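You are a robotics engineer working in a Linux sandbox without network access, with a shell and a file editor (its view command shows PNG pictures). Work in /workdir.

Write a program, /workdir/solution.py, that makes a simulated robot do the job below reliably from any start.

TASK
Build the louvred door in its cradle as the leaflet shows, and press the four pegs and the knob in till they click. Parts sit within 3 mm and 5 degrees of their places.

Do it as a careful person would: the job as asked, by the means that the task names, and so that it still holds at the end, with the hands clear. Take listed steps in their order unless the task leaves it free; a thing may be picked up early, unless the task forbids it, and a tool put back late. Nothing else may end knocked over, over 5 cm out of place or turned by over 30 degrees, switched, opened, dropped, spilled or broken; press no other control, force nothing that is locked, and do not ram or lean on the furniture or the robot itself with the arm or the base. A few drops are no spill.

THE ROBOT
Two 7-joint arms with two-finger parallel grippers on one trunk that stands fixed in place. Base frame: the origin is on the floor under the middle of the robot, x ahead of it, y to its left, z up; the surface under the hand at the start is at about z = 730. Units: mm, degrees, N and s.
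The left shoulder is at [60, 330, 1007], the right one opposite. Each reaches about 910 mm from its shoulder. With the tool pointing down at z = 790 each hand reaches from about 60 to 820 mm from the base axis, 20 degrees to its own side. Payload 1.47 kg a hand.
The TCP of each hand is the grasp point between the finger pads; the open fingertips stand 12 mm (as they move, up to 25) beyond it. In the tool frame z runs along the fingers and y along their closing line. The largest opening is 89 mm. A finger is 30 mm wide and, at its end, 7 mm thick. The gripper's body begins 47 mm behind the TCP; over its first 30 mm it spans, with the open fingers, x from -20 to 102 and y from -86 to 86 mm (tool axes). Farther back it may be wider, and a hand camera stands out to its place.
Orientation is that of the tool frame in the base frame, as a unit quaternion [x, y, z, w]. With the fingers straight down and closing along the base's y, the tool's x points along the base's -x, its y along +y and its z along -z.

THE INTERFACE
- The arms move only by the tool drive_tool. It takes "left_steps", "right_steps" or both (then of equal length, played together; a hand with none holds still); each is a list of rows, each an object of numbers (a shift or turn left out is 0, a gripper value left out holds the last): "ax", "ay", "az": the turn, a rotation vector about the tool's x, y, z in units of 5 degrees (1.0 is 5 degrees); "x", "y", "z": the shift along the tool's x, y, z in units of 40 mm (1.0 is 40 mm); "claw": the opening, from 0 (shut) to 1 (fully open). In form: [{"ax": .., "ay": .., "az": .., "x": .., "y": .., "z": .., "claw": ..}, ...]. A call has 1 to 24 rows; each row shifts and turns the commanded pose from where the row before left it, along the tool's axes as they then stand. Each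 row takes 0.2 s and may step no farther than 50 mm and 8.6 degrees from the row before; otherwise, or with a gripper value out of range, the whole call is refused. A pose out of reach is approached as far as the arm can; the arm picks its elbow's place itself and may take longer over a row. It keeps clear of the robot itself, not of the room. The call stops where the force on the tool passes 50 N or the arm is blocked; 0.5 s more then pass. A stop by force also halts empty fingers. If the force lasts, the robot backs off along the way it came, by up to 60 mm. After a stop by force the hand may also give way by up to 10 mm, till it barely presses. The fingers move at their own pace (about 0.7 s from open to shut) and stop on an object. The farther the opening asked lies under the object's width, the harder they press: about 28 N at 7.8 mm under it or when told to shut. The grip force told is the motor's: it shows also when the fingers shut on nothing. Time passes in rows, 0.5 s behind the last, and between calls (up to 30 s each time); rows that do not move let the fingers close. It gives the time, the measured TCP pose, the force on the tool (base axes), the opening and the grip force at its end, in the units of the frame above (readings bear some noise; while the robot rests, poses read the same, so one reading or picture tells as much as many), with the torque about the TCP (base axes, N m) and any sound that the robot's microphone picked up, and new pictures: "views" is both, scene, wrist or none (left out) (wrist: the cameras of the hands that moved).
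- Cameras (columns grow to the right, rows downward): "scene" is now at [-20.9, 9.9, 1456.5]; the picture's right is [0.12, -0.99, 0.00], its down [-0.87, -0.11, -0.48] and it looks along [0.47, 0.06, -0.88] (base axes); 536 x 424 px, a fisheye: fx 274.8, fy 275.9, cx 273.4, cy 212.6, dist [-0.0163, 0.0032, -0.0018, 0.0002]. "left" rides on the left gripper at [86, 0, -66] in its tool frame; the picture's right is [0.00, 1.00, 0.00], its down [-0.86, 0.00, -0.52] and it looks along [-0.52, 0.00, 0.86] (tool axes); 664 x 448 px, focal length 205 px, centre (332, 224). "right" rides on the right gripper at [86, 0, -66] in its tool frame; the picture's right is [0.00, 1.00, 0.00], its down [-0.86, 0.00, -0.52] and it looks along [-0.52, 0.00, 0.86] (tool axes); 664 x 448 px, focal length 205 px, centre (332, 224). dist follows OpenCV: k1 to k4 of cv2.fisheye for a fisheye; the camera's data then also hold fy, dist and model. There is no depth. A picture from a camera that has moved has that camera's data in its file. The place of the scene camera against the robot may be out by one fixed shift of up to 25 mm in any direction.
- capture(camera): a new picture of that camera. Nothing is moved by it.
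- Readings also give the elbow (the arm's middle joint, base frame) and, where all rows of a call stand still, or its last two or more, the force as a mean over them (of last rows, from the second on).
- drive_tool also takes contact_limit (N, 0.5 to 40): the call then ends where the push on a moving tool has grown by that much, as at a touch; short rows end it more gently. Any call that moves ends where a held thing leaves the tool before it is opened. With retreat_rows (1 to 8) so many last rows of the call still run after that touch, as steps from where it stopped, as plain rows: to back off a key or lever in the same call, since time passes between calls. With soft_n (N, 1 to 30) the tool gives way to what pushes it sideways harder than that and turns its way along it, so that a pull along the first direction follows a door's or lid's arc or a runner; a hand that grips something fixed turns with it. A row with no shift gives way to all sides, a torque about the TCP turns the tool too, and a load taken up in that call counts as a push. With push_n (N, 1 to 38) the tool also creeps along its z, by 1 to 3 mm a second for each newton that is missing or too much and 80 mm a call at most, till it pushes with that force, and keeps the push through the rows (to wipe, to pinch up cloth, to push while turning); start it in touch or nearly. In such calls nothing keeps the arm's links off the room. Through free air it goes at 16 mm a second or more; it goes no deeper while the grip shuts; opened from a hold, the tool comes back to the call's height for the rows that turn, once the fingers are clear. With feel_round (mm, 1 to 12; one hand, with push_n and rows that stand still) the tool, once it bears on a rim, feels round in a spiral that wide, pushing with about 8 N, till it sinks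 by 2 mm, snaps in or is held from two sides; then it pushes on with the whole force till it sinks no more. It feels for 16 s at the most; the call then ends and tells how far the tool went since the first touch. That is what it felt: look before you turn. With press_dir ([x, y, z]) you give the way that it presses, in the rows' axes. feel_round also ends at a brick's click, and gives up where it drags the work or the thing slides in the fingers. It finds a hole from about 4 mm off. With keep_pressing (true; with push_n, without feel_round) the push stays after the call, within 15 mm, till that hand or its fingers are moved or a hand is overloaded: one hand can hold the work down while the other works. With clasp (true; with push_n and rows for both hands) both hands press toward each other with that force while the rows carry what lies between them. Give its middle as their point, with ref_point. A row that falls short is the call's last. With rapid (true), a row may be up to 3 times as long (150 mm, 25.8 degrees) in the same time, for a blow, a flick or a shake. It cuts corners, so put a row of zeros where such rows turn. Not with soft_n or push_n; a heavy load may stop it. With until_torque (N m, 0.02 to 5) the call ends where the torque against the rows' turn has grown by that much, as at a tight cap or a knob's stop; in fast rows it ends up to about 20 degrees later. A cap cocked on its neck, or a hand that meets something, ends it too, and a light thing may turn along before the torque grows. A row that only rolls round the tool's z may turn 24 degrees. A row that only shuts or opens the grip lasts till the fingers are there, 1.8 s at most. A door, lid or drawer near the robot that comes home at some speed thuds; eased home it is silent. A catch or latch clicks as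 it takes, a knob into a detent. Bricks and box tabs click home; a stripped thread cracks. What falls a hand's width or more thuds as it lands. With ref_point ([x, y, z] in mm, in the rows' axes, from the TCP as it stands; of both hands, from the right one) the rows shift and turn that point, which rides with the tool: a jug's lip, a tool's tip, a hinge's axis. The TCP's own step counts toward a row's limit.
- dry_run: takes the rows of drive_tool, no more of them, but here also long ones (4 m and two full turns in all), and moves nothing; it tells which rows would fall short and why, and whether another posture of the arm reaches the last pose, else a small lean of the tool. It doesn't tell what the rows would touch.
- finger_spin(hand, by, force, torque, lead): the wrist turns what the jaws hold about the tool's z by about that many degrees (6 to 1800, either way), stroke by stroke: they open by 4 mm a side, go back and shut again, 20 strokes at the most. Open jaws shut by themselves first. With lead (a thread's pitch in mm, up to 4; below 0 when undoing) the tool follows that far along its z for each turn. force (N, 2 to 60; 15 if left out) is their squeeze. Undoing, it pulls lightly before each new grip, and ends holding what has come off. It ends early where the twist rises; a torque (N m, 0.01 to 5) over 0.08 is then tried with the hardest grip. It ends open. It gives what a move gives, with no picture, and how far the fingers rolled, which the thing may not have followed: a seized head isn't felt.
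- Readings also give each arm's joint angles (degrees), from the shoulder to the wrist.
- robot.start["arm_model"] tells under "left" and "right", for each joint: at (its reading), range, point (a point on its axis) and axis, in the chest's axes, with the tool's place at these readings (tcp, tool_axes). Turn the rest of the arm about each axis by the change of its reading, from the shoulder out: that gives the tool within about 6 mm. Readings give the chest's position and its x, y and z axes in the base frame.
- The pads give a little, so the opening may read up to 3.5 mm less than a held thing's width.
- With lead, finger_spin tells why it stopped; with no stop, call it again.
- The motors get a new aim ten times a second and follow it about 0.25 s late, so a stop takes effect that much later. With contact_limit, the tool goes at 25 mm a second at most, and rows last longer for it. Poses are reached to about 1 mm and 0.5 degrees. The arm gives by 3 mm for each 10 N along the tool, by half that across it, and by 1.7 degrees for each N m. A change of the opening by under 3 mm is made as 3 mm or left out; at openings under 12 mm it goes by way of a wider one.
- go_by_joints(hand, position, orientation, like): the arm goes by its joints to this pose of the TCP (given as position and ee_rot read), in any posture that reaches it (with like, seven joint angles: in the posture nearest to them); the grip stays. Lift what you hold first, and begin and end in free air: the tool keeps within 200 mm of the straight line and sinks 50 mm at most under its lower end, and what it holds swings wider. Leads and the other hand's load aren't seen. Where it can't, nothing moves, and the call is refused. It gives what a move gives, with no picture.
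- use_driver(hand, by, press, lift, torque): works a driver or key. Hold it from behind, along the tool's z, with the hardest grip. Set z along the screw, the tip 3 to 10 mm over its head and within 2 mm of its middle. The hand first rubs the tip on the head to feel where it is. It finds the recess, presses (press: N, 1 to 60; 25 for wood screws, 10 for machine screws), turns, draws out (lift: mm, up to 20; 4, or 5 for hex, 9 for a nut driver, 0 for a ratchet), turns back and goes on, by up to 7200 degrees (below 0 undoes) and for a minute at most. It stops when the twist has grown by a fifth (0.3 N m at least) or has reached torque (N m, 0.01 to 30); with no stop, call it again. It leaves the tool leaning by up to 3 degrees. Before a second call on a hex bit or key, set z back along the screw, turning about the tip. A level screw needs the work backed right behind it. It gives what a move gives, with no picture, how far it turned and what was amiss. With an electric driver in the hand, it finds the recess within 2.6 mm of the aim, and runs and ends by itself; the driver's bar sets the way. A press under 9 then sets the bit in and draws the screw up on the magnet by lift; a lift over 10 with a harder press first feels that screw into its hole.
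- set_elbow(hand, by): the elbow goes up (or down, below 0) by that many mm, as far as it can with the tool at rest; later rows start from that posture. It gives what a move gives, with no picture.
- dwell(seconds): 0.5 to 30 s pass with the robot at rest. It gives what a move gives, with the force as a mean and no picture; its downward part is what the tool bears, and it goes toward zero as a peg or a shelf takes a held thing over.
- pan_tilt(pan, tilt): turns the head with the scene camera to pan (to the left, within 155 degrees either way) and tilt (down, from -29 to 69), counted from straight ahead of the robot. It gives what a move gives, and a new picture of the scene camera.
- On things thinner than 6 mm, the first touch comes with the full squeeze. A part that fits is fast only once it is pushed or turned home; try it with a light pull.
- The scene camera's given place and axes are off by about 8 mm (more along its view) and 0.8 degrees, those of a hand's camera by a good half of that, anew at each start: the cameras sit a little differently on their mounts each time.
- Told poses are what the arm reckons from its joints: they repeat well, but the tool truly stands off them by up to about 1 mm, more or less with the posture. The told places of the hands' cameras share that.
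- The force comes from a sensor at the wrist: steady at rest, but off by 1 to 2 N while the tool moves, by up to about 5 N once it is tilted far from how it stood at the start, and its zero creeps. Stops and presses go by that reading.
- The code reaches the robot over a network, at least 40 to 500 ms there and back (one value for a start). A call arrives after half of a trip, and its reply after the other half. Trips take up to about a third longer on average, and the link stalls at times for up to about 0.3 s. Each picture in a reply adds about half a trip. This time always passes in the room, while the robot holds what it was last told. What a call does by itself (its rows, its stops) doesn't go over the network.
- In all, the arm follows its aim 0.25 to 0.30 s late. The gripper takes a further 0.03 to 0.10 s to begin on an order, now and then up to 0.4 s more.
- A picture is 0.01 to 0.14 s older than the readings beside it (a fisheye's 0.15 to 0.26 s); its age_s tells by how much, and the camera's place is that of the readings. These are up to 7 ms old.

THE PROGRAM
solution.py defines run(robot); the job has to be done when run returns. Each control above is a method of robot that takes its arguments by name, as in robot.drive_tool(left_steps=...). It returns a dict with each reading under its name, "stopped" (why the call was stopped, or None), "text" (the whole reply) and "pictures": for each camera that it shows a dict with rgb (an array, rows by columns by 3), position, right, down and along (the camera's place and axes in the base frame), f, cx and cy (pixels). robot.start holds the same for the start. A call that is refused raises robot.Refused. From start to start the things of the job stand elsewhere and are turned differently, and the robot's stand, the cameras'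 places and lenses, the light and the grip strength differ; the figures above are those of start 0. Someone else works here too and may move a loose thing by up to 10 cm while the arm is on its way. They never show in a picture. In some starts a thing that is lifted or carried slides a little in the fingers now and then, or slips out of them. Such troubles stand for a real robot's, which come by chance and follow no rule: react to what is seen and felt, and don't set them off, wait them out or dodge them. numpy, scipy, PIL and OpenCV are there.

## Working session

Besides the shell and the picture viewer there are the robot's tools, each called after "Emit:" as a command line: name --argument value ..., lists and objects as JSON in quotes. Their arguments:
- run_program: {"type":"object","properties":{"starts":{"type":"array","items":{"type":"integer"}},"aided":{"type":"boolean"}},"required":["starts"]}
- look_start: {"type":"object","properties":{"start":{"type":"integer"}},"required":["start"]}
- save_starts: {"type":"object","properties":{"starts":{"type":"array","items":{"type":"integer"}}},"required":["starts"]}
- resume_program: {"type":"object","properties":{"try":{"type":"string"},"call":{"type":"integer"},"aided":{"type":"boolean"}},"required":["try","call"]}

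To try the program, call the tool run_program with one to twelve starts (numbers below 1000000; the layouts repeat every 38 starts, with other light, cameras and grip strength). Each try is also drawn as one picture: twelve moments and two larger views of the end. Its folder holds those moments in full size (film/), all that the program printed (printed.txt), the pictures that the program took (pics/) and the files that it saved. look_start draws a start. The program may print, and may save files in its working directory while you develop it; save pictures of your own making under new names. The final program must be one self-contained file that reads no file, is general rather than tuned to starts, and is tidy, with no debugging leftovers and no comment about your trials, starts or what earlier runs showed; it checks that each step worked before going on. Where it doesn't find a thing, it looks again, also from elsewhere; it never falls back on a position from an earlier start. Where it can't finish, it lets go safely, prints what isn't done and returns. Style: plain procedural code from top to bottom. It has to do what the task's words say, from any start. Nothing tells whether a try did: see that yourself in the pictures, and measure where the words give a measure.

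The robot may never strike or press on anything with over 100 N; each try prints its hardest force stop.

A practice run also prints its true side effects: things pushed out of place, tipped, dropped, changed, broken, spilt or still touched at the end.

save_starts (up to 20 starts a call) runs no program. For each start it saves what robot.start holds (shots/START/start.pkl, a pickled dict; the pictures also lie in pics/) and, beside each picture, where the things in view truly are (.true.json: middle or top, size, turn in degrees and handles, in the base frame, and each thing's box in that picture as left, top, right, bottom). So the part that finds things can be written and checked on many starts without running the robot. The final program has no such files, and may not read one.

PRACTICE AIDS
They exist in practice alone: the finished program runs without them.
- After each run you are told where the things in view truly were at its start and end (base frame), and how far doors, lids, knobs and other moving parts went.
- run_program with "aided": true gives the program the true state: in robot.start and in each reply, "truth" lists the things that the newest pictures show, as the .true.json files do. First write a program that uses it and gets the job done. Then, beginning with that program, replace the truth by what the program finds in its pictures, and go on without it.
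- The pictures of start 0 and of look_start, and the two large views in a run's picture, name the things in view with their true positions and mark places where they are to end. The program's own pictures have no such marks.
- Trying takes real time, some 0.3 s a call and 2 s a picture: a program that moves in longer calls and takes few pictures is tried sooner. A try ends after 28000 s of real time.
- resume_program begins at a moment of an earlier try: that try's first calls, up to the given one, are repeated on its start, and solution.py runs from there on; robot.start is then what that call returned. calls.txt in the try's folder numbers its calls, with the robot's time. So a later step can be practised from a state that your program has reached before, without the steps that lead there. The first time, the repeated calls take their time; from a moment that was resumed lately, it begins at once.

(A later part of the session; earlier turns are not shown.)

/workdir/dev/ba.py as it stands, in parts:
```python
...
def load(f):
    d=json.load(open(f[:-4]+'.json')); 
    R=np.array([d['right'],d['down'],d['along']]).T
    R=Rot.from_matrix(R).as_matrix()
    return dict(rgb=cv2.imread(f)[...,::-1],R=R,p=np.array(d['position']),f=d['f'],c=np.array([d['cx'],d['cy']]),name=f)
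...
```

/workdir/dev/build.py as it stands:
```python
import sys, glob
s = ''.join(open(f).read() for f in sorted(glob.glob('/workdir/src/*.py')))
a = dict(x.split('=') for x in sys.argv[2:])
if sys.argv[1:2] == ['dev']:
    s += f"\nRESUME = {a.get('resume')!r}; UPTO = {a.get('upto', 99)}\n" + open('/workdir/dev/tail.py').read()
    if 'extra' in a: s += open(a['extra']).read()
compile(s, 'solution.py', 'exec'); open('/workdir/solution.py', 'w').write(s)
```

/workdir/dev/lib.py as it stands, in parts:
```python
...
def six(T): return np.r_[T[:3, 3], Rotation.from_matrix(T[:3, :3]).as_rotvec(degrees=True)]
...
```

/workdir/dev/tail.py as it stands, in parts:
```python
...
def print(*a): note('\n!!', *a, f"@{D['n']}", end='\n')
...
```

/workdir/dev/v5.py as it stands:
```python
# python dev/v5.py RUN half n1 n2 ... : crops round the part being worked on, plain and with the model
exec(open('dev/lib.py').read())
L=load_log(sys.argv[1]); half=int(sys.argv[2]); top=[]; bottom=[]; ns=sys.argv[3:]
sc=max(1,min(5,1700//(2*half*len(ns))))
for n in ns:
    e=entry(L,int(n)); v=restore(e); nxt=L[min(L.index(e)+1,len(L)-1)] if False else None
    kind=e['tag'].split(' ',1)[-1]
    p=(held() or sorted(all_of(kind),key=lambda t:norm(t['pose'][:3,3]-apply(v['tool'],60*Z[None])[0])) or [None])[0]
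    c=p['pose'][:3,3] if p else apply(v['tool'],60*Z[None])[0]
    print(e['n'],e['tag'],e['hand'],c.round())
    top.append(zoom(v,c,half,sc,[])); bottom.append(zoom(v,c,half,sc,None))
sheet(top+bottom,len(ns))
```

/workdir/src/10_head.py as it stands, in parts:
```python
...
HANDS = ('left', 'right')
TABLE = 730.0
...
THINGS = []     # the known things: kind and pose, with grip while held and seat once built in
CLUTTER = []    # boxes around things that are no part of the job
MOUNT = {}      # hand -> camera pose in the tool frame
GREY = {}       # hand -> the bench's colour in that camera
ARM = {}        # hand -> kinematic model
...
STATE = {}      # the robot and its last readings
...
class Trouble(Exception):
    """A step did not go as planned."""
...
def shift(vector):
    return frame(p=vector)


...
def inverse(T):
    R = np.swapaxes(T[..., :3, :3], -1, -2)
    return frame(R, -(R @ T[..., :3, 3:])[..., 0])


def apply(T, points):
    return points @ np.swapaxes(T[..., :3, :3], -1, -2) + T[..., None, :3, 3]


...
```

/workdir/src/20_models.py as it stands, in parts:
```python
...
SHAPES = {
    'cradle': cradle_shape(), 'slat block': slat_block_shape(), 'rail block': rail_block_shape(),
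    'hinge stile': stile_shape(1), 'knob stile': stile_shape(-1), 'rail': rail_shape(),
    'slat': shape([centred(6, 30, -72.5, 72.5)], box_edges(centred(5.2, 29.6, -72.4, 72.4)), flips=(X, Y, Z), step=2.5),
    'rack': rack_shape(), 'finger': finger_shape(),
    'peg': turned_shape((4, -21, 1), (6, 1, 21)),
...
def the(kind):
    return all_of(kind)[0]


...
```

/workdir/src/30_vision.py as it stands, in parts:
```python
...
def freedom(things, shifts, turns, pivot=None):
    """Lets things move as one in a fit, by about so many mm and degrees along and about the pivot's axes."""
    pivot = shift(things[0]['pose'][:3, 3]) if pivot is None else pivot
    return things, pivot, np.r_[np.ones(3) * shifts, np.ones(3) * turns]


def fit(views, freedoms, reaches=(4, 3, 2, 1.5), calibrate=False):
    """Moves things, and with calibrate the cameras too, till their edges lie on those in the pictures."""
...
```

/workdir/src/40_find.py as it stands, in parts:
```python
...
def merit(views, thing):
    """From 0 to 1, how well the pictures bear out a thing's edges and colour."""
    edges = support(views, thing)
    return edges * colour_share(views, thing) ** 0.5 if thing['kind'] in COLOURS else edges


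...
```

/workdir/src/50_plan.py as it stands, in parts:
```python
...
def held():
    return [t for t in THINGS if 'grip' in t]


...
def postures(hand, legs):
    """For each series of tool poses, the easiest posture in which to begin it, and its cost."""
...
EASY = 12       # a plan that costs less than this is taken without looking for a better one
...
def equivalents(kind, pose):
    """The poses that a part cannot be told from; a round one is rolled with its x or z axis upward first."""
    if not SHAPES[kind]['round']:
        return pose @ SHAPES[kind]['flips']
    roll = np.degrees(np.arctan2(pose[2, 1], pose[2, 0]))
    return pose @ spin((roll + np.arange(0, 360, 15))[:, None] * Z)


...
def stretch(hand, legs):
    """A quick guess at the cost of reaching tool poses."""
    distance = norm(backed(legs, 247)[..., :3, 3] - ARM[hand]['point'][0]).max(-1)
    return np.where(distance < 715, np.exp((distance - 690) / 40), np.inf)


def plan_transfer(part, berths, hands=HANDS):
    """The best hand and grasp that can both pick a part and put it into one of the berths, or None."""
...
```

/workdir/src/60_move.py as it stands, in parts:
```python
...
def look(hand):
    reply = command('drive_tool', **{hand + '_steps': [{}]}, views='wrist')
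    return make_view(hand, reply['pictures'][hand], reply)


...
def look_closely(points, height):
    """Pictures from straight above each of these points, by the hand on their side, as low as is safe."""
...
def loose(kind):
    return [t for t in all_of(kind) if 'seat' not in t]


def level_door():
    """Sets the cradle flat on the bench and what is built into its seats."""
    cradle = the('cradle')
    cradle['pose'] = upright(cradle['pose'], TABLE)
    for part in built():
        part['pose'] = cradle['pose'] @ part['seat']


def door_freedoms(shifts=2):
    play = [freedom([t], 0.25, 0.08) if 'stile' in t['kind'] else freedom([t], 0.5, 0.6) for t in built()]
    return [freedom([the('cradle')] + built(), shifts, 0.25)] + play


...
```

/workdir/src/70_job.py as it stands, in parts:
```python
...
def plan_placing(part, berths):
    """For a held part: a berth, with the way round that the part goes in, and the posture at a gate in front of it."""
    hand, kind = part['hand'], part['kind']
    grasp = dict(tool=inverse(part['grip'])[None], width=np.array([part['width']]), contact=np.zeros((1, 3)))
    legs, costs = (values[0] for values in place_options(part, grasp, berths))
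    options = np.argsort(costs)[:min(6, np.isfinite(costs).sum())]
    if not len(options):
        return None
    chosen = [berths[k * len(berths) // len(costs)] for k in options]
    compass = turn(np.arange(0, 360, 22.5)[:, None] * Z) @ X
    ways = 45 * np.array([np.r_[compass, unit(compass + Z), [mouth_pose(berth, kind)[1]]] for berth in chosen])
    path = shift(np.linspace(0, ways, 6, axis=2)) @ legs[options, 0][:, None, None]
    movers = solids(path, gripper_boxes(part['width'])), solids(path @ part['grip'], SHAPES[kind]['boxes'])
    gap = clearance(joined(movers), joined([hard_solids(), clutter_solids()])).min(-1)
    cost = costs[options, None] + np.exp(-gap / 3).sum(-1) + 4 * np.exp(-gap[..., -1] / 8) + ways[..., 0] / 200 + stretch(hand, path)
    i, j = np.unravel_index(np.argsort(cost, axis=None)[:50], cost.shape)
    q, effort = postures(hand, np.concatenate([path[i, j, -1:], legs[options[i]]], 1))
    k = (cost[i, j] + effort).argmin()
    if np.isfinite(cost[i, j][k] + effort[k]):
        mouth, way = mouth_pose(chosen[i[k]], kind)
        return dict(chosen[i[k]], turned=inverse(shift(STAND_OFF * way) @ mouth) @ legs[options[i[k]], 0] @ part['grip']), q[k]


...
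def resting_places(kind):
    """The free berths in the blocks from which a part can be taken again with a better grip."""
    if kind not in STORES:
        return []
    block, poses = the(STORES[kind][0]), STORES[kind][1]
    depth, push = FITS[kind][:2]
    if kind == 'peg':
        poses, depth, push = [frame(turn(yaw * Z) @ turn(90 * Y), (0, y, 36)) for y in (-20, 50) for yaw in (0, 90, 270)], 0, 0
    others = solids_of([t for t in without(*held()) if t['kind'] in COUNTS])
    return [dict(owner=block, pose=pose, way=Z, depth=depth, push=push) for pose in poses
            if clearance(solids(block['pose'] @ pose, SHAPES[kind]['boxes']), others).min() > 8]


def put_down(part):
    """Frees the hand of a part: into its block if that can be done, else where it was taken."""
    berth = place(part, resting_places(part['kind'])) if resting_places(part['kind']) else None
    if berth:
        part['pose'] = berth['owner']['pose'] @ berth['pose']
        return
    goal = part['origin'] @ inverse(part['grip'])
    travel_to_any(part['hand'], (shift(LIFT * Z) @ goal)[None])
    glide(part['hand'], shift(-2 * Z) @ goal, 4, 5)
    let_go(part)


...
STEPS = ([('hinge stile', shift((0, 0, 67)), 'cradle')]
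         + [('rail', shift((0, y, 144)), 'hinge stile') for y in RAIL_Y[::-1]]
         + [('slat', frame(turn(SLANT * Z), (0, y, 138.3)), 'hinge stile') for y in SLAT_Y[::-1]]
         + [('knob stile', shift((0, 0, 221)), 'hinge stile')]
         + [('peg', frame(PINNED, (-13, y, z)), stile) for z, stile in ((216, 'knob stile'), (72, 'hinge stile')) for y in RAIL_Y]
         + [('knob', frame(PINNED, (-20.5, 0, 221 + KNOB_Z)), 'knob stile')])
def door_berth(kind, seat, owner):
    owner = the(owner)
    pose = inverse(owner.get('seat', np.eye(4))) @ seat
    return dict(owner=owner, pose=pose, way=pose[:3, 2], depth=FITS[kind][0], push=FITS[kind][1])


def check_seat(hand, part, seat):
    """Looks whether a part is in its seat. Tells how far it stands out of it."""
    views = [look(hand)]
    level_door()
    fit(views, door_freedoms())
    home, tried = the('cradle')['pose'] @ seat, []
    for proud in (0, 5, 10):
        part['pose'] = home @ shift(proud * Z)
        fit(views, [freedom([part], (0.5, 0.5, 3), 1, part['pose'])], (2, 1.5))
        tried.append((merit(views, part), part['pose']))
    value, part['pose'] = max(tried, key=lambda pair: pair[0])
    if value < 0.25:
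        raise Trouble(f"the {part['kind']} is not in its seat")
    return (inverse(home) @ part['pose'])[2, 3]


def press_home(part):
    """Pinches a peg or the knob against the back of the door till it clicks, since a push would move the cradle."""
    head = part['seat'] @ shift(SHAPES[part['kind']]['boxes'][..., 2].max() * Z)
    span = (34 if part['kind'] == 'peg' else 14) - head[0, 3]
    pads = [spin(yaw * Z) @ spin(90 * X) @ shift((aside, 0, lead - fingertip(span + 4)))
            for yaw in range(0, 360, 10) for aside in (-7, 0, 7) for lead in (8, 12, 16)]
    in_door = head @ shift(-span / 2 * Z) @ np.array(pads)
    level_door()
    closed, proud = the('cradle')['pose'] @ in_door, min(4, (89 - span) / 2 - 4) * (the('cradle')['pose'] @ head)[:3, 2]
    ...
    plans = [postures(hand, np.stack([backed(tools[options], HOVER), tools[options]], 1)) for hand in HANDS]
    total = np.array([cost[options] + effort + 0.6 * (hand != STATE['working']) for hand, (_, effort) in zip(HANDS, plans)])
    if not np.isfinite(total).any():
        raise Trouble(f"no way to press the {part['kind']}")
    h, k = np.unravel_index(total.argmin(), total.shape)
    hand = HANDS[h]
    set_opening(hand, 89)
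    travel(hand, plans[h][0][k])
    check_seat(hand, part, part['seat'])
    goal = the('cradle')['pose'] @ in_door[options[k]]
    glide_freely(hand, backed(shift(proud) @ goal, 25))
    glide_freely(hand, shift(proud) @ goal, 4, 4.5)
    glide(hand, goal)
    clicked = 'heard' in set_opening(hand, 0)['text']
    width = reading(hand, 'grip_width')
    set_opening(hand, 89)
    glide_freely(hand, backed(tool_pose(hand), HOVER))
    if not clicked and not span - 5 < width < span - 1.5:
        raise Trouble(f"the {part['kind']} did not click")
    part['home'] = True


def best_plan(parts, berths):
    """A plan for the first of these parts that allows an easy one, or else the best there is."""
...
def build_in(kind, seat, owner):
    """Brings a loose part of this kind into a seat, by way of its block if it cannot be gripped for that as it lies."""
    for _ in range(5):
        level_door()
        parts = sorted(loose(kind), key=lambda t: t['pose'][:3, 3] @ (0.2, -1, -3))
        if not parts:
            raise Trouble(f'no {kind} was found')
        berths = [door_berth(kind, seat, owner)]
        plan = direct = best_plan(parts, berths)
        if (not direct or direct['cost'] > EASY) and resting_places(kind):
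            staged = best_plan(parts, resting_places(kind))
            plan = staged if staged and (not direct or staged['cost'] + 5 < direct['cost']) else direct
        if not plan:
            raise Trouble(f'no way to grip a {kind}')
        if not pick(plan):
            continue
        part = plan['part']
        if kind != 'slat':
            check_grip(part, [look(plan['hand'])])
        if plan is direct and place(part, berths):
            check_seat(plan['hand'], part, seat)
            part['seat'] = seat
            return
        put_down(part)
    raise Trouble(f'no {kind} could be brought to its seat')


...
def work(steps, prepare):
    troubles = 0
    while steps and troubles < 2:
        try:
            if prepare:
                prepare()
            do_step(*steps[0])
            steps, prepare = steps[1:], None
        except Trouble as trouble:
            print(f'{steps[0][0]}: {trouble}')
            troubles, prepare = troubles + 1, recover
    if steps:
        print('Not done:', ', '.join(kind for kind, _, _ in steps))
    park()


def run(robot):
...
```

```bash
cd /workdir && cat src/20_models.py; cat runs/028_start1/out.txt
```

```text
# ---------------------------------------------------------------- the parts
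# An edge is (start, end, normal of one face, normal of the other); a box is (low corner, high corner).

def centred(x, y, z0, z1):
    return (-x / 2, -y / 2, z0), (x / 2, y / 2, z1)


def box_edges(box):
    box, edges = np.array(box, float), []
    for k, side_i, side_j in itertools.product(range(3), (0, 1), (0, 1)):
        i, j = (k + 1) % 3, (k + 2) % 3
        ends = box.copy()
        ends[:, i], ends[:, j] = box[side_i, i], box[side_j, j]
        edges.append([*ends, np.eye(3)[i] * (2 * side_i - 1), np.eye(3)[j] * (2 * side_j - 1)])
    return edges


def outline(corners, normal):
    return [[corners[i - 1], corners[i], normal, normal] for i in range(len(corners))]


def slot_rim(T, width, length):
    corners = np.array([[1, 1, 0], [1, -1, 0], [-1, -1, 0], [-1, 1, 0]]) * (width / 2, length / 2, 0)
    return outline(apply(T, corners), T[:3, 2])


def round_rim(centre, normal, radius):
    spokes = turn(np.arange(16)[:, None] * 22.5 * normal) @ np.roll(normal, 1)
    return outline(centre + 1.01 * radius * spokes, normal)


def end_rim(radius, z, normal):
    return [[a, b, normal, unit((a + b) * (1, 1, 0))] for a, b, _, _ in round_rim(z * Z, Z, radius)]


def barrel_edges(radius, z0, z1):
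    spokes = turn(np.arange(16)[:, None] * 22.5 * Z) @ X
    return [[radius * s + z0 * Z, radius * s + z1 * Z, turn(11.25 * Z) @ s, turn(-11.25 * Z) @ s] for s in spokes]


def shape(boxes, edges, flips=(), step=3.0, is_round=False):
    """Samples the edges and lists the turns that leave the shape as it is. The samples of one edge err together."""
    edges = np.array(edges, float)
    length = norm(edges[:, 1] - edges[:, 0])
    counts = np.maximum(np.where(length < 5, 1, 3), length // step).astype(int)
    weights = 1 / (0.1 + 0.02 * counts * np.where(length < 5, 16, 1))
    index = np.repeat(np.arange(len(edges)), counts)
    along = np.concatenate([(np.arange(c) + 0.8) / (c + 0.6) for c in counts])[:, None]
    start, end, face1, face2 = edges[index].transpose(1, 0, 2)
    bend = np.sum(face1 * face2, axis=1)
    boxes = np.array(boxes, float)
    return dict(boxes=boxes, edges=edges, points=start + along * (end - start), tangent=unit(end - start), weight=weights[index],
                faces=np.stack([face1, face2], 1), smooth=(bend > 0.8) & (bend < 0.99), round=is_round,
                cores=np.concatenate([boxes * (x, y, 1) for x, y in ((0.9, 0.4), (0.7, 0.7), (0.4, 0.9))]) if is_round else boxes,
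                flips=np.array([np.eye(4)] + [spin(180 * axis) for axis in flips]))


def stile_shape(side):
    """A stile with its slots on top (side 1) or underneath (side -1), and its holes toward -x."""
    box = centred(28, 340, -17, 17)
    edges = box_edges(box)
    for y, slant, width, length in [(y, SLANT, 6, 30) for y in SLAT_Y] + [(y, 0, 10.4, 28.4) for y in RAIL_Y]:
        edges += slot_rim(frame(turn(slant * Z), (0, y, 17 * side)) @ spin(90 * (1 - side) * Y), width, length)
    for y in RAIL_Y:
        edges += round_rim(np.array([-14, y, 5 * side]), -X, 4.2)
    if side < 0:
        edges += round_rim(np.array([-14, 0, KNOB_Z]), -X, 4.7)
    return shape([box], edges)


def rail_shape():
    boxes = [centred(28, 40, -60, 60), centred(10, 28, 60, 84), centred(10, 28, -84, -60)]
    edges = sum(map(box_edges, boxes), [])
    for side, z in itertools.product((-1, 1), (-72, 72)):
        edges += round_rim(np.array([5 * side, 0, z]), side * X, 4.2)
    return shape(boxes, edges, flips=(X, Y, Z), step=2.5)


def turned_shape(*steps):
    """A round part from widening steps of (radius, z0, z1), tip first. Its rounded edges make it look a little slimmer."""
    edges = []
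    for radius, z0, z1 in steps:
        edges += barrel_edges(radius - 0.25, z0 + 1, z1) + end_rim(radius - (0.3 if edges else 1.2), z0 + 0.4, -Z)
    edges += end_rim(radius - 0.5, z1 - 0.2, Z)
    return shape([centred(2 * r, 2 * r, z0, z1) for r, z0, z1 in steps], edges, step=1.5, is_round=True)


def cradle_shape():
    base, trough = ((-45, -190, 0), (85, 190, 16.3)), ((-30, -185, 16.3), (34, 185, 61.3))
    posts = [((16, y - 12, 61.3), (34, y + 12, 229.3)) for y in (-158, 158)]
    walls = [((-30, -185, 16), (34, 185, 50)), ((-30, -185, 50), (-14.3, 185, 61)), ((14.3, -185, 50), (34, 185, 61)),
             ((-15, -185, 50), (15, -170.5, 61)), ((-15, 170.5, 50), (15, 185, 61))]
    edges = sum(map(box_edges, [base, trough] + posts), []) + slot_rim(shift(61.3 * Z), 28.6, 340.8)
    return shape([base] + walls + posts, edges)


def slat_block_shape():
    box = centred(200, 176, 0, 23.5)
    return shape([box], box_edges(box), flips=(Z,))


def rail_block_shape():
    box = centred(120, 190, 0, 30)
    edges = box_edges(box)
    for y in (-40, 40):
        edges += slot_rim(shift((35, y, 30)), 11, 29)
    for y in (-38, 0, 38, 76):
        edges += round_rim(np.array([-35, y, 30]), Z, 4.5)
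    return shape([box], edges)


def rack_shape():
    boxes = [centred(120, 180, 0, 5)] + [((-60, y - 10, 0), (60, y + 10, 16)) for y in (-100, 100)]
    return shape(boxes + [((-6, y - 6, 16), (6, y + 6, 40)) for y in (-100, 100)], sum(map(box_edges, boxes), []))


def finger_shape():
    """What the camera sees of a finger, from the middle of its pad's end."""
    pad, plate = ((-14.6, 0.25, -38), (14.6, 1.5, -2.1)), ((-15, 1.5, -22), (15, 6.1, -2.1))
    rib = (-8, 6, -35), (8, 12.9, -12.7)
    edges = [e for e in box_edges(pad) if e[0][1] == e[1][1] < 1 and e[1][2] > -10]
    edges += [e for e in box_edges(plate) + box_edges(rib) if e[1][1] > 6 and e[1][2] > -15]
    return shape([pad, plate, rib], edges, step=1.5)


SLANT = 35
SLAT_Y = 28 * np.arange(-4, 5)
RAIL_Y = (-150, 150)
KNOB_Z = 4
SHAPES = {
    'cradle': cradle_shape(), 'slat block': slat_block_shape(), 'rail block': rail_block_shape(),
    'hinge stile': stile_shape(1), 'knob stile': stile_shape(-1), 'rail': rail_shape(),
    'slat': shape([centred(6, 30, -72.5, 72.5)], box_edges(centred(5.2, 29.6, -72.4, 72.4)), flips=(X, Y, Z), step=2.5),
    'rack': rack_shape(), 'finger': finger_shape(),
    'peg': turned_shape((4, -21, 1), (6, 1, 21)),
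    'knob': turned_shape((4.5, -16.5, -6.5), (7, -6.5, 0.5), (12.2, 0.5, 17.5)),
}
FIXTURES = ('cradle', 'rail block', 'slat block')
COUNTS = {'hinge stile': 1, 'knob stile': 1, 'rail': 2, 'slat': 9, 'peg': 4, 'knob': 1}

# Colours against the grey bench, as redness, warmth and brightness (see tints), and their spread.
WOOD = (-0.03, 0.6, 0.1), (0.11, 0.25, 0.7)
COLOURS = {'hinge stile': WOOD, 'knob stile': WOOD, 'rail': WOOD, 'slat': ((0.02, 0.75, 0), (0.12, 0.3, 0.7)),
           'peg': ((0.1, 0.29, -0.78), (0.075, 0.14, 0.42)), 'knob': ((0, -0.04, 0.75), (0.08, 0.12, 0.3))}

# Where the parts are kept: block, and poses in the block's frame.
STORES = {
    'slat': ('slat block', [shift((x, y, 78.5)) for x in (-70, 0, 70) for y in (-60, 0, 60)]),
    'rail': ('rail block', [shift((35, y, 90)) for y in (-40, 40)]),
    'peg': ('rail block', [shift((-35, y, 29)) for y in (-38, 0, 38, 76)]),
    'knob': ('rail block', [shift((-35, -76, 36.5))]),
}


def all_of(kind):
    return [t for t in THINGS if t['kind'] == kind]


def the(kind):
    return all_of(kind)[0]


def without(*things):
    return [t for t in THINGS if not any(t is other for other in things)]


def gripper_boxes(width):
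    """The hand in the tool frame at this opening: pads first, then ribs, knuckles, body and camera."""
    half, tip = width / 2, fingertip(width)
    finger = [((-15.5, half, tip - 40), (15.5, half + 7, tip)),
              ((-8, half, tip - 30), (8, half + 13.5, tip - 6.5)),
              ((-10, half, tip - 42), (10, half + 19, tip - 30)),
              ((-17, half, tip - 55), (17, half + 25, tip - 40)),
              ((-19, min(half, 12), -75), (19, max(half + 36, 55), tip - 55))]
    boxes = []
    for (x0, y0, z0), (x1, y1, z1) in finger:
        boxes += [((x0, y0, z0), (x1, y1, z1)), ((x0, -y1, z0), (x1, -y0, z1))]
    return np.array(boxes + [centred(44, 112, -77, -47), centred(62, 112, -110, -77), centred(78, 112, -150, -110),
                             centred(92, 104, -295, -150), ((76, -17, -98), (108, 17, -60)),
                             ((30, -12, -150), (98, 12, -92))], float)


def fingertip(width):
    return np.sqrt(55 ** 2 - (width / 2 - 9) ** 2) - 29.9


def solids(T, boxes):
    """The boxes at the poses T, as frames at their middles and half sizes."""
    return T[..., None, :, :] @ shift(boxes.mean(axis=-2)), (boxes[..., 1, :] - boxes[..., 0, :]) / 2


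def joined(parts):
    frames, halves = zip(*parts)
    return np.concatenate(frames, -3), np.concatenate(halves, -2)


def solids_of(things, key='boxes'):
    return joined([solids(t['pose'], SHAPES[t['kind']][key]) for t in things] + [solids(np.eye(4), np.zeros((0, 2, 3)))])


def gaps(A, half_a, B, half_b):
    """The gap between pairs of boxes along their best separating axis; below zero they overlap."""
    relative = inverse(A) @ B
    R, middle = relative[:, :3, :3], relative[:, :3, 3:]
    own, other = np.broadcast_to(np.eye(3), R.shape), R.transpose(0, 2, 1)
    crossed = np.cross(own[:, :, None], other[:, None]).reshape(-1, 9, 3)
    axes = np.concatenate([own, other, np.where(norm(crossed)[..., None] > 1e-3, unit(crossed), X)], 1)
    return (abs(axes @ middle) - abs(axes) @ half_a[..., None] - abs(axes @ R) @ half_b[..., None]).max(axis=(1, 2))


def clearance(movers, obstacles, cap=20):
    """For each pose and box of the movers, the gap to the nearest obstacle, up to cap."""
    (frames, half), (others, other_half) = movers, obstacles
    A, half = frames.reshape(-1, 4, 4), np.broadcast_to(half, frames.shape[:-2] + (3,)).reshape(-1, 3)
    extent = (abs(A[:, :3, :3]) @ half[..., None])[..., 0] + cap
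    other_extent = (abs(others[:, :3, :3]) @ other_half[..., None])[..., 0]
    low, high = others[:, :3, 3] - other_extent, others[:, :3, 3] + other_extent
    out = np.full(len(A), float(cap))
    for first in range(0, len(A), 1000):
        lows, highs = (A[first:first + 1000, :3, 3] + side * extent[first:first + 1000] for side in (-1, 1))
        near = np.flatnonzero(np.all((low < highs.max(0)) & (high > lows.min(0)), axis=1))
        a, b = np.nonzero(np.all([(lows[:, k, None] < high[near, k]) & (highs[:, k, None] > low[near, k]) for k in range(3)], axis=0))
        np.minimum.at(out, first + a, gaps(A[first + a], half[first + a], others[near[b]], other_half[near[b]]))
    return out.reshape(frames.shape[:-2])
13 peg@370 close  [56, 72, 67, 62] | R c9 w12 t30>60 d1.0 m72@389 g12.2 s38@395 ~(-1.1 -0.2 11.8) T(-0.4 0.3 14.5) p12.2 m74@407 | press p9.6 m83@411 <heard: snap> R t0 w65.2 t=719
14 peg@417 | L c12 w12 t0>0 d1.7 m79@423 g12.2 ~(0.4 0.1 6.0) T(0.2 0.2 13.6) m19@444 
!! peg: the peg is not in its seat @444
survey t=839 cpu=9 cradle(594.6 160.7) peg:2
14 peg@481 close peg:3 [69, 62] | R c14 w12 t2>45 d1.2 m55@499 g12.2 | R c14 w12 t1>45 d1.9 m57@512 g11.9 | R c15 w12 t3>45 d1.4 m59@525 g11.9 | R c15 w12 t3>45 d1.5 m61@538 g11.9 | R c15 w12 t3>45 d0.8 m53@551 g11.9 
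!! peg: no peg could be brought to its seat @561

!! Not done: peg, peg, peg, knob @561
end t=1005 real=582 cpu=46 looks=47
```

```bash
cd /workdir && python - <<'E'
import re
p='src/70_job.py'; s=open(p).read()
s=s.replace("""    options = np.argsort(costs)[:min(6, np.isfinite(costs).sum())]
    if not len(options):
        return None
""","""    options = np.argsort(costs + stretch(hand, legs))[:48]
    total = costs[options] + postures(hand, legs[options])[1]
    options = options[np.argsort(total)[:min(6, np.isfinite(total).sum())]]
    if not len(options):
        return None
""")
a=s.index("def check_seat"); b=s.index("def press_home")
s=s[:a]+'''def look_at_door(hand):
    views = [look(hand)]
    level_door()
    fit(views, door_freedoms())
    return views


def seen_in_seat(views, part, seat):
    """How well the pictures show a part in or a little above its seat, and how far it stands out of it."""
    home, tried = the('cradle')['pose'] @ seat, []
    for proud in (0, 5, 10):
        part['pose'] = home @ shift(proud * Z)
        fit(views, [freedom([part], (0.5, 0.5, 3), 1, part['pose'])], (2, 1.5))
        tried.append((merit(views, part), part['pose']))
    value, part['pose'] = max(tried, key=lambda pair: pair[0])
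    return value, (inverse(home) @ part['pose'])[2, 3]


def check_seat(hand, part, seat):
    """Looks whether a part that was let go is in its seat, if in doubt from elsewhere too."""
    value, proud = seen_in_seat(look_at_door(hand), part, seat)
    if value < 0.35:
        value, proud = seen_in_seat(look_closely(apply(the('cradle')['pose'] @ shift(seat[:3, 3]), np.array([[-110, -40, 0], [-110, 40, 0]])), TABLE + 290), part, seat)
    if value < 0.3:
        raise Trouble(f"the {part['kind']} is not in its seat")
    return proud


'''+s[b:]
s=s.replace("""    check_seat(hand, part, part['seat'])
    goal""","""    look_at_door(hand)
    goal""")
s=s.replace("""    if not clicked and not span - 5 < width < span - 1.5:
        raise""","""    if width < span - 8:
        del part['seat']
    if not clicked and not span - 5 < width < span - 1.5:
        raise""")
s=s.replace("""            check_seat(plan['hand'], part, seat)
            part['seat']""","""            if not SHAPES[kind]['round']:
                check_seat(plan['hand'], part, seat)
            part['seat']""")
s=s.replace("""        print('Not done:', ', '.join(kind for kind, _, _ in steps))
""","""        print('Not done:', ', '.join(kind for kind, _, _ in steps))
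        for part in held():
            put_down(part)
""")
open(p,'w').write(s)
E
python dev/build.py dev resume=/workdir/runs/025_start1/state370.pkl
```

```text
(no output)
```

Emit:
resume_program --try "025_start1" --call 370 --aided true

```text
start 1: the program ran to its end; ended at 1189 s after 289 calls; force stops 0; side effects: none; picture: runs/029_start1/film.png
truly, at the start (base frame, mm): hinge stile middle [482.0, 220.0, 763.0], turned -82.0 degrees; knob stile middle [415.0, 211.0, 763.0], turned -82.0 degrees; tenoned rail middle [490.0, -120.0, 820.0], turned -90.0 degrees; tenoned rail middle [490.0, -200.0, 820.0], turned -90.0 degrees; louvre slat middle [580.0, -105.0, 808.0], turned -90.0 degrees; louvre slat middle [580.0, -165.0, 808.0], turned -90.0 degrees; louvre slat middle [580.0, -225.0, 808.0], turned -90.0 degrees; louvre slat middle [650.0, -105.0, 808.0], turned -90.0 degrees; louvre slat middle [650.0, -165.0, 808.0], turned -90.0 degrees; louvre slat middle [650.0, -225.0, 808.0], turned -90.0 degrees; louvre slat middle [720.0, -105.0, 808.0], turned -90.0 degrees; louvre slat middle [720.0, -165.0, 808.0], turned -90.0 degrees; louvre slat middle [720.0, -225.0, 808.0], turned -90.0 degrees; walnut peg middle [420.0, -84.0, 759.0], turned 90.0 degrees; walnut peg middle [513.0, -49.0, 736.0], turned -42.0 degrees; walnut peg middle [476.0, -281.0, 736.0], turned 137.0 degrees
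truly, at the end (base frame, mm): hinge stile middle [595.0, 161.0, 797.0], turned -90.0 degrees; knob stile middle [595.0, 161.0, 951.0], turned -90.0 degrees; tenoned rail middle [595.0, 311.0, 874.0], turned -90.0 degrees; tenoned rail middle [595.0, 11.0, 874.0], turned -90.0 degrees; louvre slat middle [595.0, 272.0, 868.0], turned 125.0 degrees; louvre slat middle [595.0, 189.0, 868.0], turned 125.0 degrees; louvre slat middle [595.0, 105.0, 868.0], turned -55.0 degrees; louvre slat middle [595.0, 245.0, 868.0], turned -55.0 degrees; louvre slat middle [595.0, 160.0, 868.0], turned -55.0 degrees; louvre slat middle [595.0, 76.0, 868.0], turned -55.0 degrees; louvre slat middle [595.0, 216.0, 868.0], turned -55.0 degrees; louvre slat middle [595.0, 133.0, 868.0], turned -55.0 degrees; louvre slat middle [595.0, 48.0, 868.0], turned -55.0 degrees; walnut peg middle [582.0, 11.0, 946.0], turned -90.0 degrees; walnut peg middle [582.0, 311.0, 946.0], turned 92.0 degrees; walnut peg middle [479.0, -278.0, 736.0], turned 47.0 degrees
```

```bash
cd /workdir && cat runs/029*/out.txt
```

```text
13 peg@370 close  [55, 71, 67, 61] | R c9 w12 t30>60 d0.8 m58@389 g12.2 s39@395 ~(-0.4 0.0 11.8) T(-0.1 0.4 14.7) | press <heard: snap> R t0 w65.2 t=719
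14 peg@417 | L c12 w12 t1>0 d1.6 m78@423 g12.2 ~(0.6 -0.1 6.3) T(0.5 0.0 15.4) | press <heard: snap> L t0 w65.2 t=788
15 peg@450 | R c12 w12 t1>0 d0.7 m70@455 g12.2 | R c11 w12 t1>0 d1.3 m72@468 g11.9 | R c11 w12 t1>0 d0.5 m67@481 g11.9 | R c11 w12 t1>0 d0.3 m71@494 g11.9 | R c11 w12 t1>0 d0.6 m73@507 g11.9 
!! peg: no peg could be brought to its seat @517
survey t=982 cpu=8 cradle(594.6 160.8) 
15 peg@554 close  [71, 54] | R c16 w12 t7>45 d1.0 m58@572 g12.2 ~(0.2 0.4 10.6) T(-0.1 0.4 14.1) | press <heard: snap> R t50 w66.2 t=1082
16 peg@601 | R c20 w12 t0>0 d0.8 m64@605 g12.2 | R c19 w12 t0>0 d0.5 m60@618 g12.2 | R c16 w12 t0>0 d1.3 m70@631 g12.2 | R c18 w12 t0>0 d0.7 m60@644 g12.2 | R c19 w12 t1>0 m24@657 
!! peg: the peg is not where it was @657

!! Not done: peg, knob @657
end t=1189 real=947 cpu=66 looks=61
```

```bash
cd /workdir && awk '$1>=450 && $1<=495' runs/029*/cmd.txt | cut -c1-70 | awk 'NR%2==0'; cat dev/fake.py
```

```text
451 794 go l (299.7 479.7 1129.7) w88.9 f(-0.9 -0.1 -0.3)  
453 798 go r (525.3 -276.5 817.3) w88.9 f(0.3 -0.6 0.0)  
455 800 dr r (525.3 -276.5 817.3) w28.4 f(0.3 -0.4 -0.2)  
457 803 dr r (525.2 -275.7 769.1) w28.4 f(0.0 -0.7 -0.1) 6 
459 806 dr r (525.4 -275.4 755.0) w12.2 f(0.2 0.1 2.0)  
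461 809 dr r (524.9 -275.6 801.7) w12.2 f(0.0 -0.9 -0.2)  
463 815 dr r (525.9 -276.1 754.9) w12.2 f(-0.2 -0.4 0.7) 5 stopped in 
465 818 dr r (526.6 -277.1 815.4) w18.0 f(0.2 -0.4 -0.6)  
467 824 dr r (525.3 -275.9 817.0) w28.1 f(0.4 -0.4 -0.3)  
469 827 dr r (524.0 -276.0 778.5) w28.1 f(0.6 -0.5 -0.1)  
471 830 dr r (522.4 -276.1 754.7) w28.1 f(0.2 -0.3 1.5) 4 
473 833 dr r (522.4 -276.1 802.3) w11.9 f(0.3 -0.8 -0.4)  
475 836 go r (522.5 -276.1 802.2) w11.9 f(0.2 -0.4 -0.4)  
477 841 dr r (523.4 -275.8 755.0) w18.0 f(0.4 -0.5 0.0)  
479 848 go r (523.9 -275.8 817.0) w18.0 f(0.2 -0.4 -0.6)  
481 850 dr r (523.7 -276.1 817.0) w28.1 f(0.6 -0.3 -0.6)  
483 853 dr r (521.6 -275.5 769.2) w28.1 f(0.3 -0.6 0.1) 6 
485 857 dr r (522.7 -275.4 754.9) w11.9 f(0.1 -0.9 0.8)  
487 860 dr r (522.5 -275.4 803.3) w11.9 f(0.4 -0.7 -0.5)  
489 865 dr r (522.3 -276.0 754.8) w11.9 f(0.2 -0.5 -0.1) 5 stopped in 
491 868 dr r (523.1 -276.2 815.5) w18.0 f(0.1 -0.7 -0.4)  
493 875 dr r (522.7 -276.2 817.2) w28.1 f(0.2 -0.7 -0.3)  
495 877 dr r (523.1 -276.2 779.2) w28.1 f(0.3 -0.8 -0.1)  
# kinematic stand-in: no pictures, everything goes as planned
exec(open('dev/lib.py').read())
class Fake:
    class Refused(Exception): pass
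    def __init__(s, start):
        s.start = start; s.q = {h: np.array(start[h + '_joint angles'], float) for h in HANDS}; s.w = {h: 89. for h in HANDS}; s.clock = 0; s.n = 0
    def reply(s):
        r = dict(stopped=None, text='heard', clock=s.clock)
        for h in HANDS:
            T = forward(h, s.q[h][None])[0][0]
            r.update({h + '_position': T[:3, 3], h + '_ee_rot': Rotation.from_matrix(T[:3, :3]).as_quat(), h + '_joint angles': s.q[h].copy(), h + '_grip_width': s.w[h]})
        return r
    def go_by_joints(s, hand, like, **k):
        s.clock += 1.3 + abs(s.q[hand] - like).max() / 55; s.q[hand] = np.array(like); s.n += 1; return s.reply()
    def drive_tool(s, **k):
        for h in HANDS:
            for row in k.get(h + '_steps', []):
                T = forward(h, s.q[h][None])[0] @ twist(np.array([row.get(c, 0) * f for c, f in zip(('x', 'y', 'z', 'ax', 'ay', 'az'), (40, 40, 40, 5, 5, 5))]))
                s.q[h] = solve(h, T, s.q[h][None], 6)[0][0]; s.clock += 0.2
                if 'claw' in row: s.w[h] = row['claw'] * 89 or STATE.get('pw', 1) - 1
        s.clock += 0.7; return s.reply()
def check_part(hand, part): return 0
def check_grip(part, owner=None): pass
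def check_seat(hand, part, seat): return 0
def survey_closely(kind): pass
_pick = pick
def desc(T): return f"{np.degrees(np.arccos(-T[2,2])):.0f}"
def pick(plan):
    STATE['pw'] = plan['width']; p = plan['part']
    print(f"{p['kind'][:7]}{plan['hand'][0].upper()} c{plan['cost']:.1f} w{plan['width']:.0f}+{plan['opening']-plan['width']:.0f} t{desc(p['pose']@plan['tool'])}>{desc(plan['place'])}", end='')
    return _pick(plan)
def fake_run(s, upto=99):
    m, g, T = pickle.load(open(f'dev/w{s}.pkl', 'rb')); THINGS[:] = [t for t in T if t['merit'] > 0.44 or t['kind'] in FIXTURES]
    if not os.path.exists(f'dev/c{s}.pkl'):
        views, L = world(s); THINGS[:] = [t for t in THINGS if t['merit'] > 0.44 or t['kind'] in FIXTURES]
    for stile in loose('hinge stile') + loose('knob stile'):
        if stile['pose'][0, 0] < 0: stile['pose'] = stile['pose'] @ spin(180 * Z)
    THINGS.append(dict(kind='rack', pose=upright((the('hinge stile')['pose'] + the('knob stile')['pose']) / 2, TABLE)))
    if not os.path.exists(f'dev/c{s}.pkl'): map_clutter(views); pickle.dump(CLUTTER, open(f'dev/c{s}.pkl', 'wb'))
    CLUTTER[:] = pickle.load(open(f'dev/c{s}.pkl', 'rb'))
    R = Fake(pickle.load(open(f'shots/{s}/start.pkl', 'rb'))); STATE.clear(); STATE.update(robot=R, working='right'); load_arms(R.start); STATE['readings'] = R.reply()
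    park(); STATE['working'] = 'left'; park()
    print('start', s, the('cradle')['pose'][:2, 3])
    for step in STEPS[:upto]:
        t0 = time.time(); n = R.n
        try: do_step(*step)
        except Trouble as e:
            print(' TROUBLE', e, end='')
            for p in held(): del p['grip']
            if step[0] not in ('peg', 'knob') and not any(t['seat'] is step[1] for t in built()):
                p = (loose(step[0]) or [dict(kind=step[0])])[0]; p['seat'] = step[1]; THINGS[:] = without(p) + [p]; level_door()
            for p in built(): p['home'] = 1
        print(f" j{R.n-n} {time.time()-t0:.0f}s |", end=' ', flush=True)
    print('clock', round(R.clock))
if __name__ == '__main__':
    for s in map(int, sys.argv[1:]): fake_run(s)
```

```bash
cd /workdir && python - <<'E'
p='src/70_job.py'; s=open(p).read()
s=s.replace("for yaw in (0, 90, 270)], 0, 0","for yaw in (0, 90, 270)], 2, 0")
s=s.replace("""        part['pose'] = berth['owner']['pose'] @ berth['pose']
        return
""","""        part.update(pose=berth['owner']['pose'] @ berth['pose'], stored=True)
        return
""")
s=s.replace("""        if (not direct or direct['cost'] > EASY) and resting_places(kind):
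            staged = best_plan(parts, resting_places(kind))
""","""        if (not direct or direct['cost'] > (25 if kind == 'peg' else EASY)) and resting_places(kind):
            staged = best_plan([t for t in parts if not (direct and 'stored' in t)], resting_places(kind))
""")
open(p,'w').write(s)
E
ls runs/029*/state*; python dev/build.py dev resume=/workdir/runs/029_start1/state450.pkl
```

```text
runs/029_start1/state370.pkl
runs/029_start1/state417.pkl
runs/029_start1/state450.pkl
runs/029_start1/state554.pkl
runs/029_start1/state601.pkl
```

Emit:
resume_program --try "029_start1" --call 450 --aided true

```text
start 1: the program ran to its end; ended at 1091 s after 155 calls; force stops 0; side effects: none; picture: runs/030_start1/film.png
truly, at the start (base frame, mm): hinge stile middle [482.0, 220.0, 763.0], turned -82.0 degrees; knob stile middle [415.0, 211.0, 763.0], turned -82.0 degrees; tenoned rail middle [490.0, -120.0, 820.0], turned -90.0 degrees; tenoned rail middle [490.0, -200.0, 820.0], turned -90.0 degrees; louvre slat middle [580.0, -105.0, 808.0], turned -90.0 degrees; louvre slat middle [580.0, -165.0, 808.0], turned -90.0 degrees; louvre slat middle [580.0, -225.0, 808.0], turned -90.0 degrees; louvre slat middle [650.0, -105.0, 808.0], turned -90.0 degrees; louvre slat middle [650.0, -165.0, 808.0], turned -90.0 degrees; louvre slat middle [650.0, -225.0, 808.0], turned -90.0 degrees; louvre slat middle [720.0, -105.0, 808.0], turned -90.0 degrees; louvre slat middle [720.0, -165.0, 808.0], turned -90.0 degrees; louvre slat middle [720.0, -225.0, 808.0], turned -90.0 degrees; walnut peg middle [420.0, -84.0, 759.0], turned 90.0 degrees; walnut peg middle [513.0, -49.0, 736.0], turned -42.0 degrees; walnut peg middle [476.0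, -281.0, 736.0], turned 137.0 degrees
truly, at the end (base frame, mm): hinge stile middle [595.0, 161.0, 797.0], turned -90.0 degrees; knob stile middle [596.0, 161.0, 951.0], turned -90.0 degrees; tenoned rail middle [595.0, 311.0, 874.0], turned -90.0 degrees; tenoned rail middle [596.0, 11.0, 874.0], turned -90.0 degrees; louvre slat middle [595.0, 273.0, 868.0], turned 125.0 degrees; louvre slat middle [595.0, 189.0, 868.0], turned 125.0 degrees; louvre slat middle [595.0, 105.0, 868.0], turned -55.0 degrees; louvre slat middle [595.0, 245.0, 868.0], turned -55.0 degrees; louvre slat middle [595.0, 161.0, 868.0], turned -55.0 degrees; louvre slat middle [595.0, 77.0, 868.0], turned -55.0 degrees; louvre slat middle [595.0, 217.0, 868.0], turned -55.0 degrees; louvre slat middle [595.0, 133.0, 868.0], turned -55.0 degrees; louvre slat middle [595.0, 49.0, 868.0], turned -55.0 degrees; walnut peg middle [583.0, 11.0, 946.0], turned -90.0 degrees; walnut peg middle [583.0, 311.0, 946.0], turned 92.0 degrees; walnut peg middle [476.0, -281.0, 736.0], turned 137.0 degrees
```

```bash
cd /workdir && cat runs/030*/out.txt
```

```text
15 peg@450 | R c11 w12 t1>0 d0.7 m67@455 g12.2 | R c10 w12 t1>0 d1.0 m70@468 g12.2 | R c10 w12 t1>0 d0.7 m70@481 g12.2 | R c9 w12 t2>0 d0.5 m67@494 g11.9 | R c9 w12 t2>0 d0.8 m72@507 g11.9 
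!! peg: no peg could be brought to its seat @517
survey t=989 cpu=9 cradle(594.8 160.8) 
15 peg@555 close  [70, 65] | R c11 w12 t0>45 d0.9 m42@573 g11.9 ~(-0.3 0.3 9.9) T(-0.3 0.4 13.9) | press R t50 w72.4 
!! peg: the peg did not click @604

!! Not done: peg, peg, knob @604
end t=1091 real=446 cpu=41 looks=34
```

```bash
cd /workdir && cat > dev/p1.py <<'E'
# python dev/p1.py RUN STATE : plans for the step of that state
exec(open('dev/lib.py').read())
def load_state(run, n):
    T, C, M, G, S, A, k = pickle.load(open(glob.glob(f'runs/{run}*/state{n}.pkl')[0], 'rb')); THINGS[:] = T; CLUTTER[:] = C; MOUNT.update(M); GREY.update(G); STATE.update(S); ARM.update(A)
    STATE['readings'] = {h + k_: v for h in HANDS for k_, v in (('_joint angles', np.array([0, 0, 0, 100, 0, 70, 0.])), ('_grip_width', 12.))}
    return k
def tl(T): return round(float(np.degrees(np.arccos(np.clip(-T[2,2],-1,1)))))
def show(p): return None if not p else (p['hand'], round(float(p['cost']), 1), tl(p['part']['pose'] @ p['tool']), tl(p['place']), six(p['tool']).round(1), p['place'][:3, 3].round())
if __name__ == '__main__':
    k = load_state(sys.argv[1], sys.argv[2]); kind, seat, owner = STEPS[k]
    for part in loose(kind):
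        print(part['pose'][:3, 3].round(), part['pose'][:3, 2].round(2))
        print(' direct', show(plan_transfer(part, [door_berth(kind, seat, owner)])))
        if resting_places(kind): print(' staged', show(plan_transfer(part, resting_places(kind))))
E
python dev/p1.py 029 450; awk '$1>=594' runs/030*/cmd.txt | cut -c1-80; python dev/v5.py 030 70 599
```

```text
[ 475. -280.  737.] [ 0.73 -0.68  0.  ]
 direct ('right', 44.2, 0, 45, array([  9.2,  18. ,  27.5,  48.9, -80. ,  48.9]), array([504.,  -4., 818.]))
 staged ('right', 20.9, 0, 0, array([  9.2,  18. ,  14.5,  88.7,  54.2, -88.7]), array([ 454., -125.,  817.]))
[ 505. -266.  737.] [ 0.89 -0.45 -0.01]
 direct ('right', 30.5, 1, 45, array([ -8.9,  18.2,  27.5,  88.1, -54.9,  88.1]), array([504.,  -4., 818.]))
 staged ('right', 11.3, 1, 0, array([ -8.9,  18.2,  21.5,  88.1, -54.9,  88.1]), array([454., -89., 817.]))
594 1064 dr r (543.8 -4.0 811.3) w18.0 f(-0.3 -1.3 -2.3)  
595 1067 dr r (542.7 -54.5 844.3) w18.0 f(-0.4 -1.0 -2.3)  
596 1068 dr r (543.1 -54.4 844.3) w88.9 f(-0.4 -0.8 -2.3)  
597 1071 go r (590.2 -42.3 846.3) w88.9 f(-0.4 -0.6 -2.0)  
598 1072 dr r (590.0 -42.3 846.5) w88.9 f(-0.6 -0.7 -1.9)  
599 1074 dr r (589.9 -16.3 825.6) w88.9 f(-0.2 -0.8 -1.7)  
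600 1076 dr r (590.0 3.7 809.2) w88.9 f(-0.2 -1.0 -1.8) 4.5 
601 1077 dr r (593.5 3.4 809.1) w88.9 f(-0.3 -0.7 -1.8)  
602 1083 dr r (591.9 3.3 807.7) w72.4 f(-3.5 -1.2 -1.8)  
603 1084 dr r (593.7 3.5 809.1) w88.9 f(0.0 -0.8 -2.1)  
604 1086 dr r (592.9 -43.6 846.6) w88.9 f(-0.2 -0.9 -1.9)  
605 1091 go r (299.9 -480.4 1129.9) w88.9 f(0.2 -0.3 -0.3)  
598 grip peg right [581.  11. 802.]
```

View /workdir/viz/a.png

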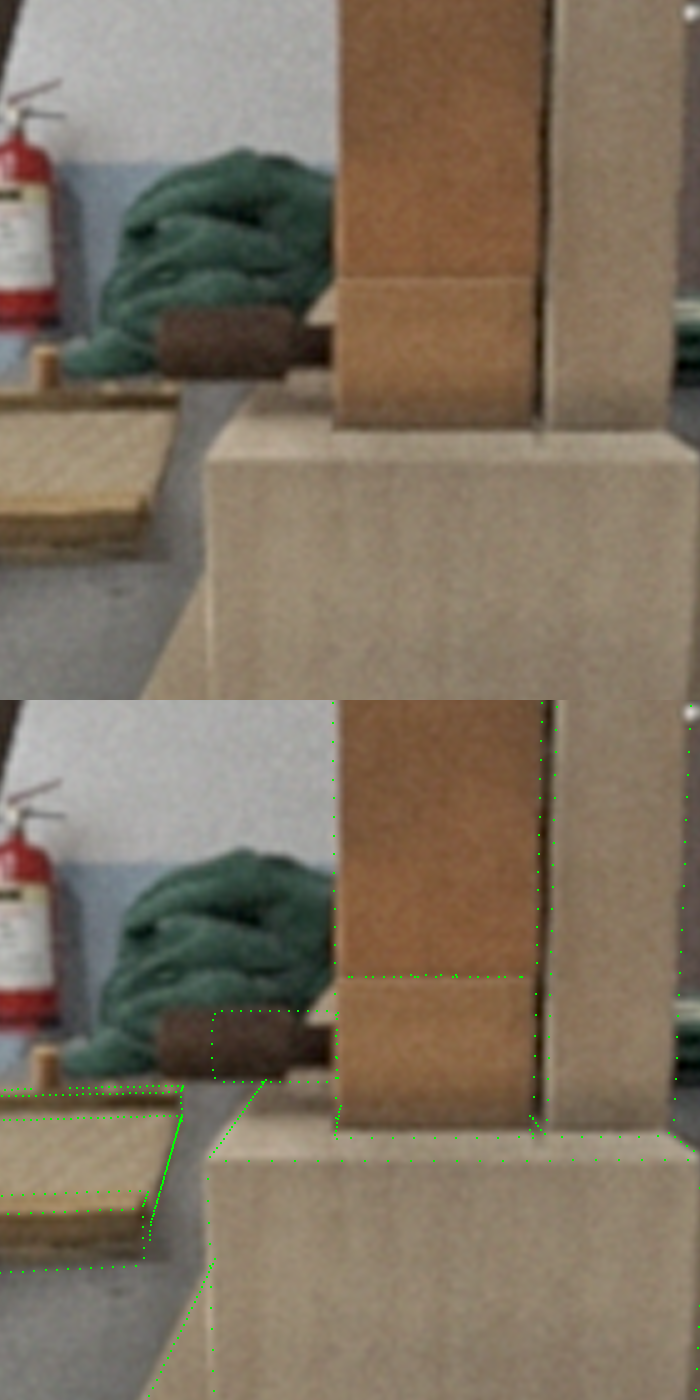

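```bash
cd /workdir && awk '$1>=586 && $1<=595' runs/030*/cmd.txt | cut -c1-80; awk '$1>=586 && $1<=601' runs/029*/cmd.txt | cut -c1-80;  grep -n "602\|601" runs/030*/calls.txt | cut -c1-300
```

```text
586 1052 dr r (502.7 -2.8 811.8) w11.9 f(-0.5 -1.0 -2.4)  
587 1054 dr r (521.6 -4.5 811.4) w11.9 f(-0.3 -0.6 -2.6) 5 
588 1055 dr r (525.0 -3.2 811.7) w11.9 f(-0.4 -1.0 -2.5) 5 
589 1056 dr r (522.6 -4.7 811.5) w11.9 f(-0.5 -0.9 -2.4) 5 
590 1057 dr r (524.9 -3.3 811.9) w11.9 f(-0.6 -1.1 -2.2) 5 
591 1059 dr r (522.1 -3.7 811.1) w11.9 f(0.0 -0.8 -2.5) 5 
592 1062 dr r (538.9 -3.4 811.0) w11.9 f(1.3 -0.2 -2.4) 4.5 stopped in row 11 (r
593 1063 dr r (543.0 -3.6 811.3) w11.9 f(-2.4 -0.7 -2.0) 7.6499999999999995 
594 1064 dr r (543.8 -4.0 811.3) w18.0 f(-0.3 -1.3 -2.3)  
595 1067 dr r (542.7 -54.5 844.3) w18.0 f(-0.4 -1.0 -2.3)  
586 1053 dr r (524.9 -3.9 812.1) w11.9 f(-0.6 -0.6 -2.0) 5 
587 1054 dr r (526.9 -4.0 813.2) w11.9 f(-0.6 -0.7 -2.3) 5 
588 1055 dr r (524.7 -4.6 812.8) w11.9 f(-0.5 -0.8 -1.9) 5 
589 1058 dr r (541.8 -4.1 812.6) w11.9 f(1.2 0.6 -3.1) 4.5 stopped in row 11 (ri
590 1059 dr r (545.4 -4.2 812.3) w11.9 f(-2.5 -0.8 -1.6) 7.6499999999999995 
591 1061 dr r (546.3 -4.4 812.6) w18.0 f(-0.3 -0.7 -2.4)  
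592 1063 dr r (546.7 -53.6 846.0) w18.0 f(-0.4 -0.6 -2.3)  
593 1065 dr r (546.8 -53.3 846.2) w88.9 f(-0.6 -0.9 -2.0)  
594 1067 go r (590.3 -42.7 847.0) w88.9 f(-0.1 -1.0 -1.6)  
595 1068 dr r (590.1 -42.8 847.2) w88.9 f(-0.6 -1.0 -1.7)  
596 1070 dr r (589.6 -15.3 825.5) w88.9 f(-0.1 -1.1 -1.7)  
597 1072 dr r (589.8 3.4 808.5) w88.9 f(-0.1 -1.0 -1.9) 4.5 
598 1073 dr r (593.1 3.6 808.2) w88.9 f(-0.6 -0.9 -1.8)  
599 1079 dr r (594.3 2.5 809.0) w66.2 f(1.6 -2.0 -2.2)  
600 1080 dr r (593.4 3.5 808.9) w88.9 f(-0.5 -0.8 -1.8)  
601 1082 dr r (592.9 -42.7 847.4) w88.9 f(-0.4 -0.7 -1.6)  
359:359 601.0 s go_by_joints
360:360 602.6 s go_by_joints
601:601 1077.3 s drive_tool
602:602 1083.1 s drive_tool
```

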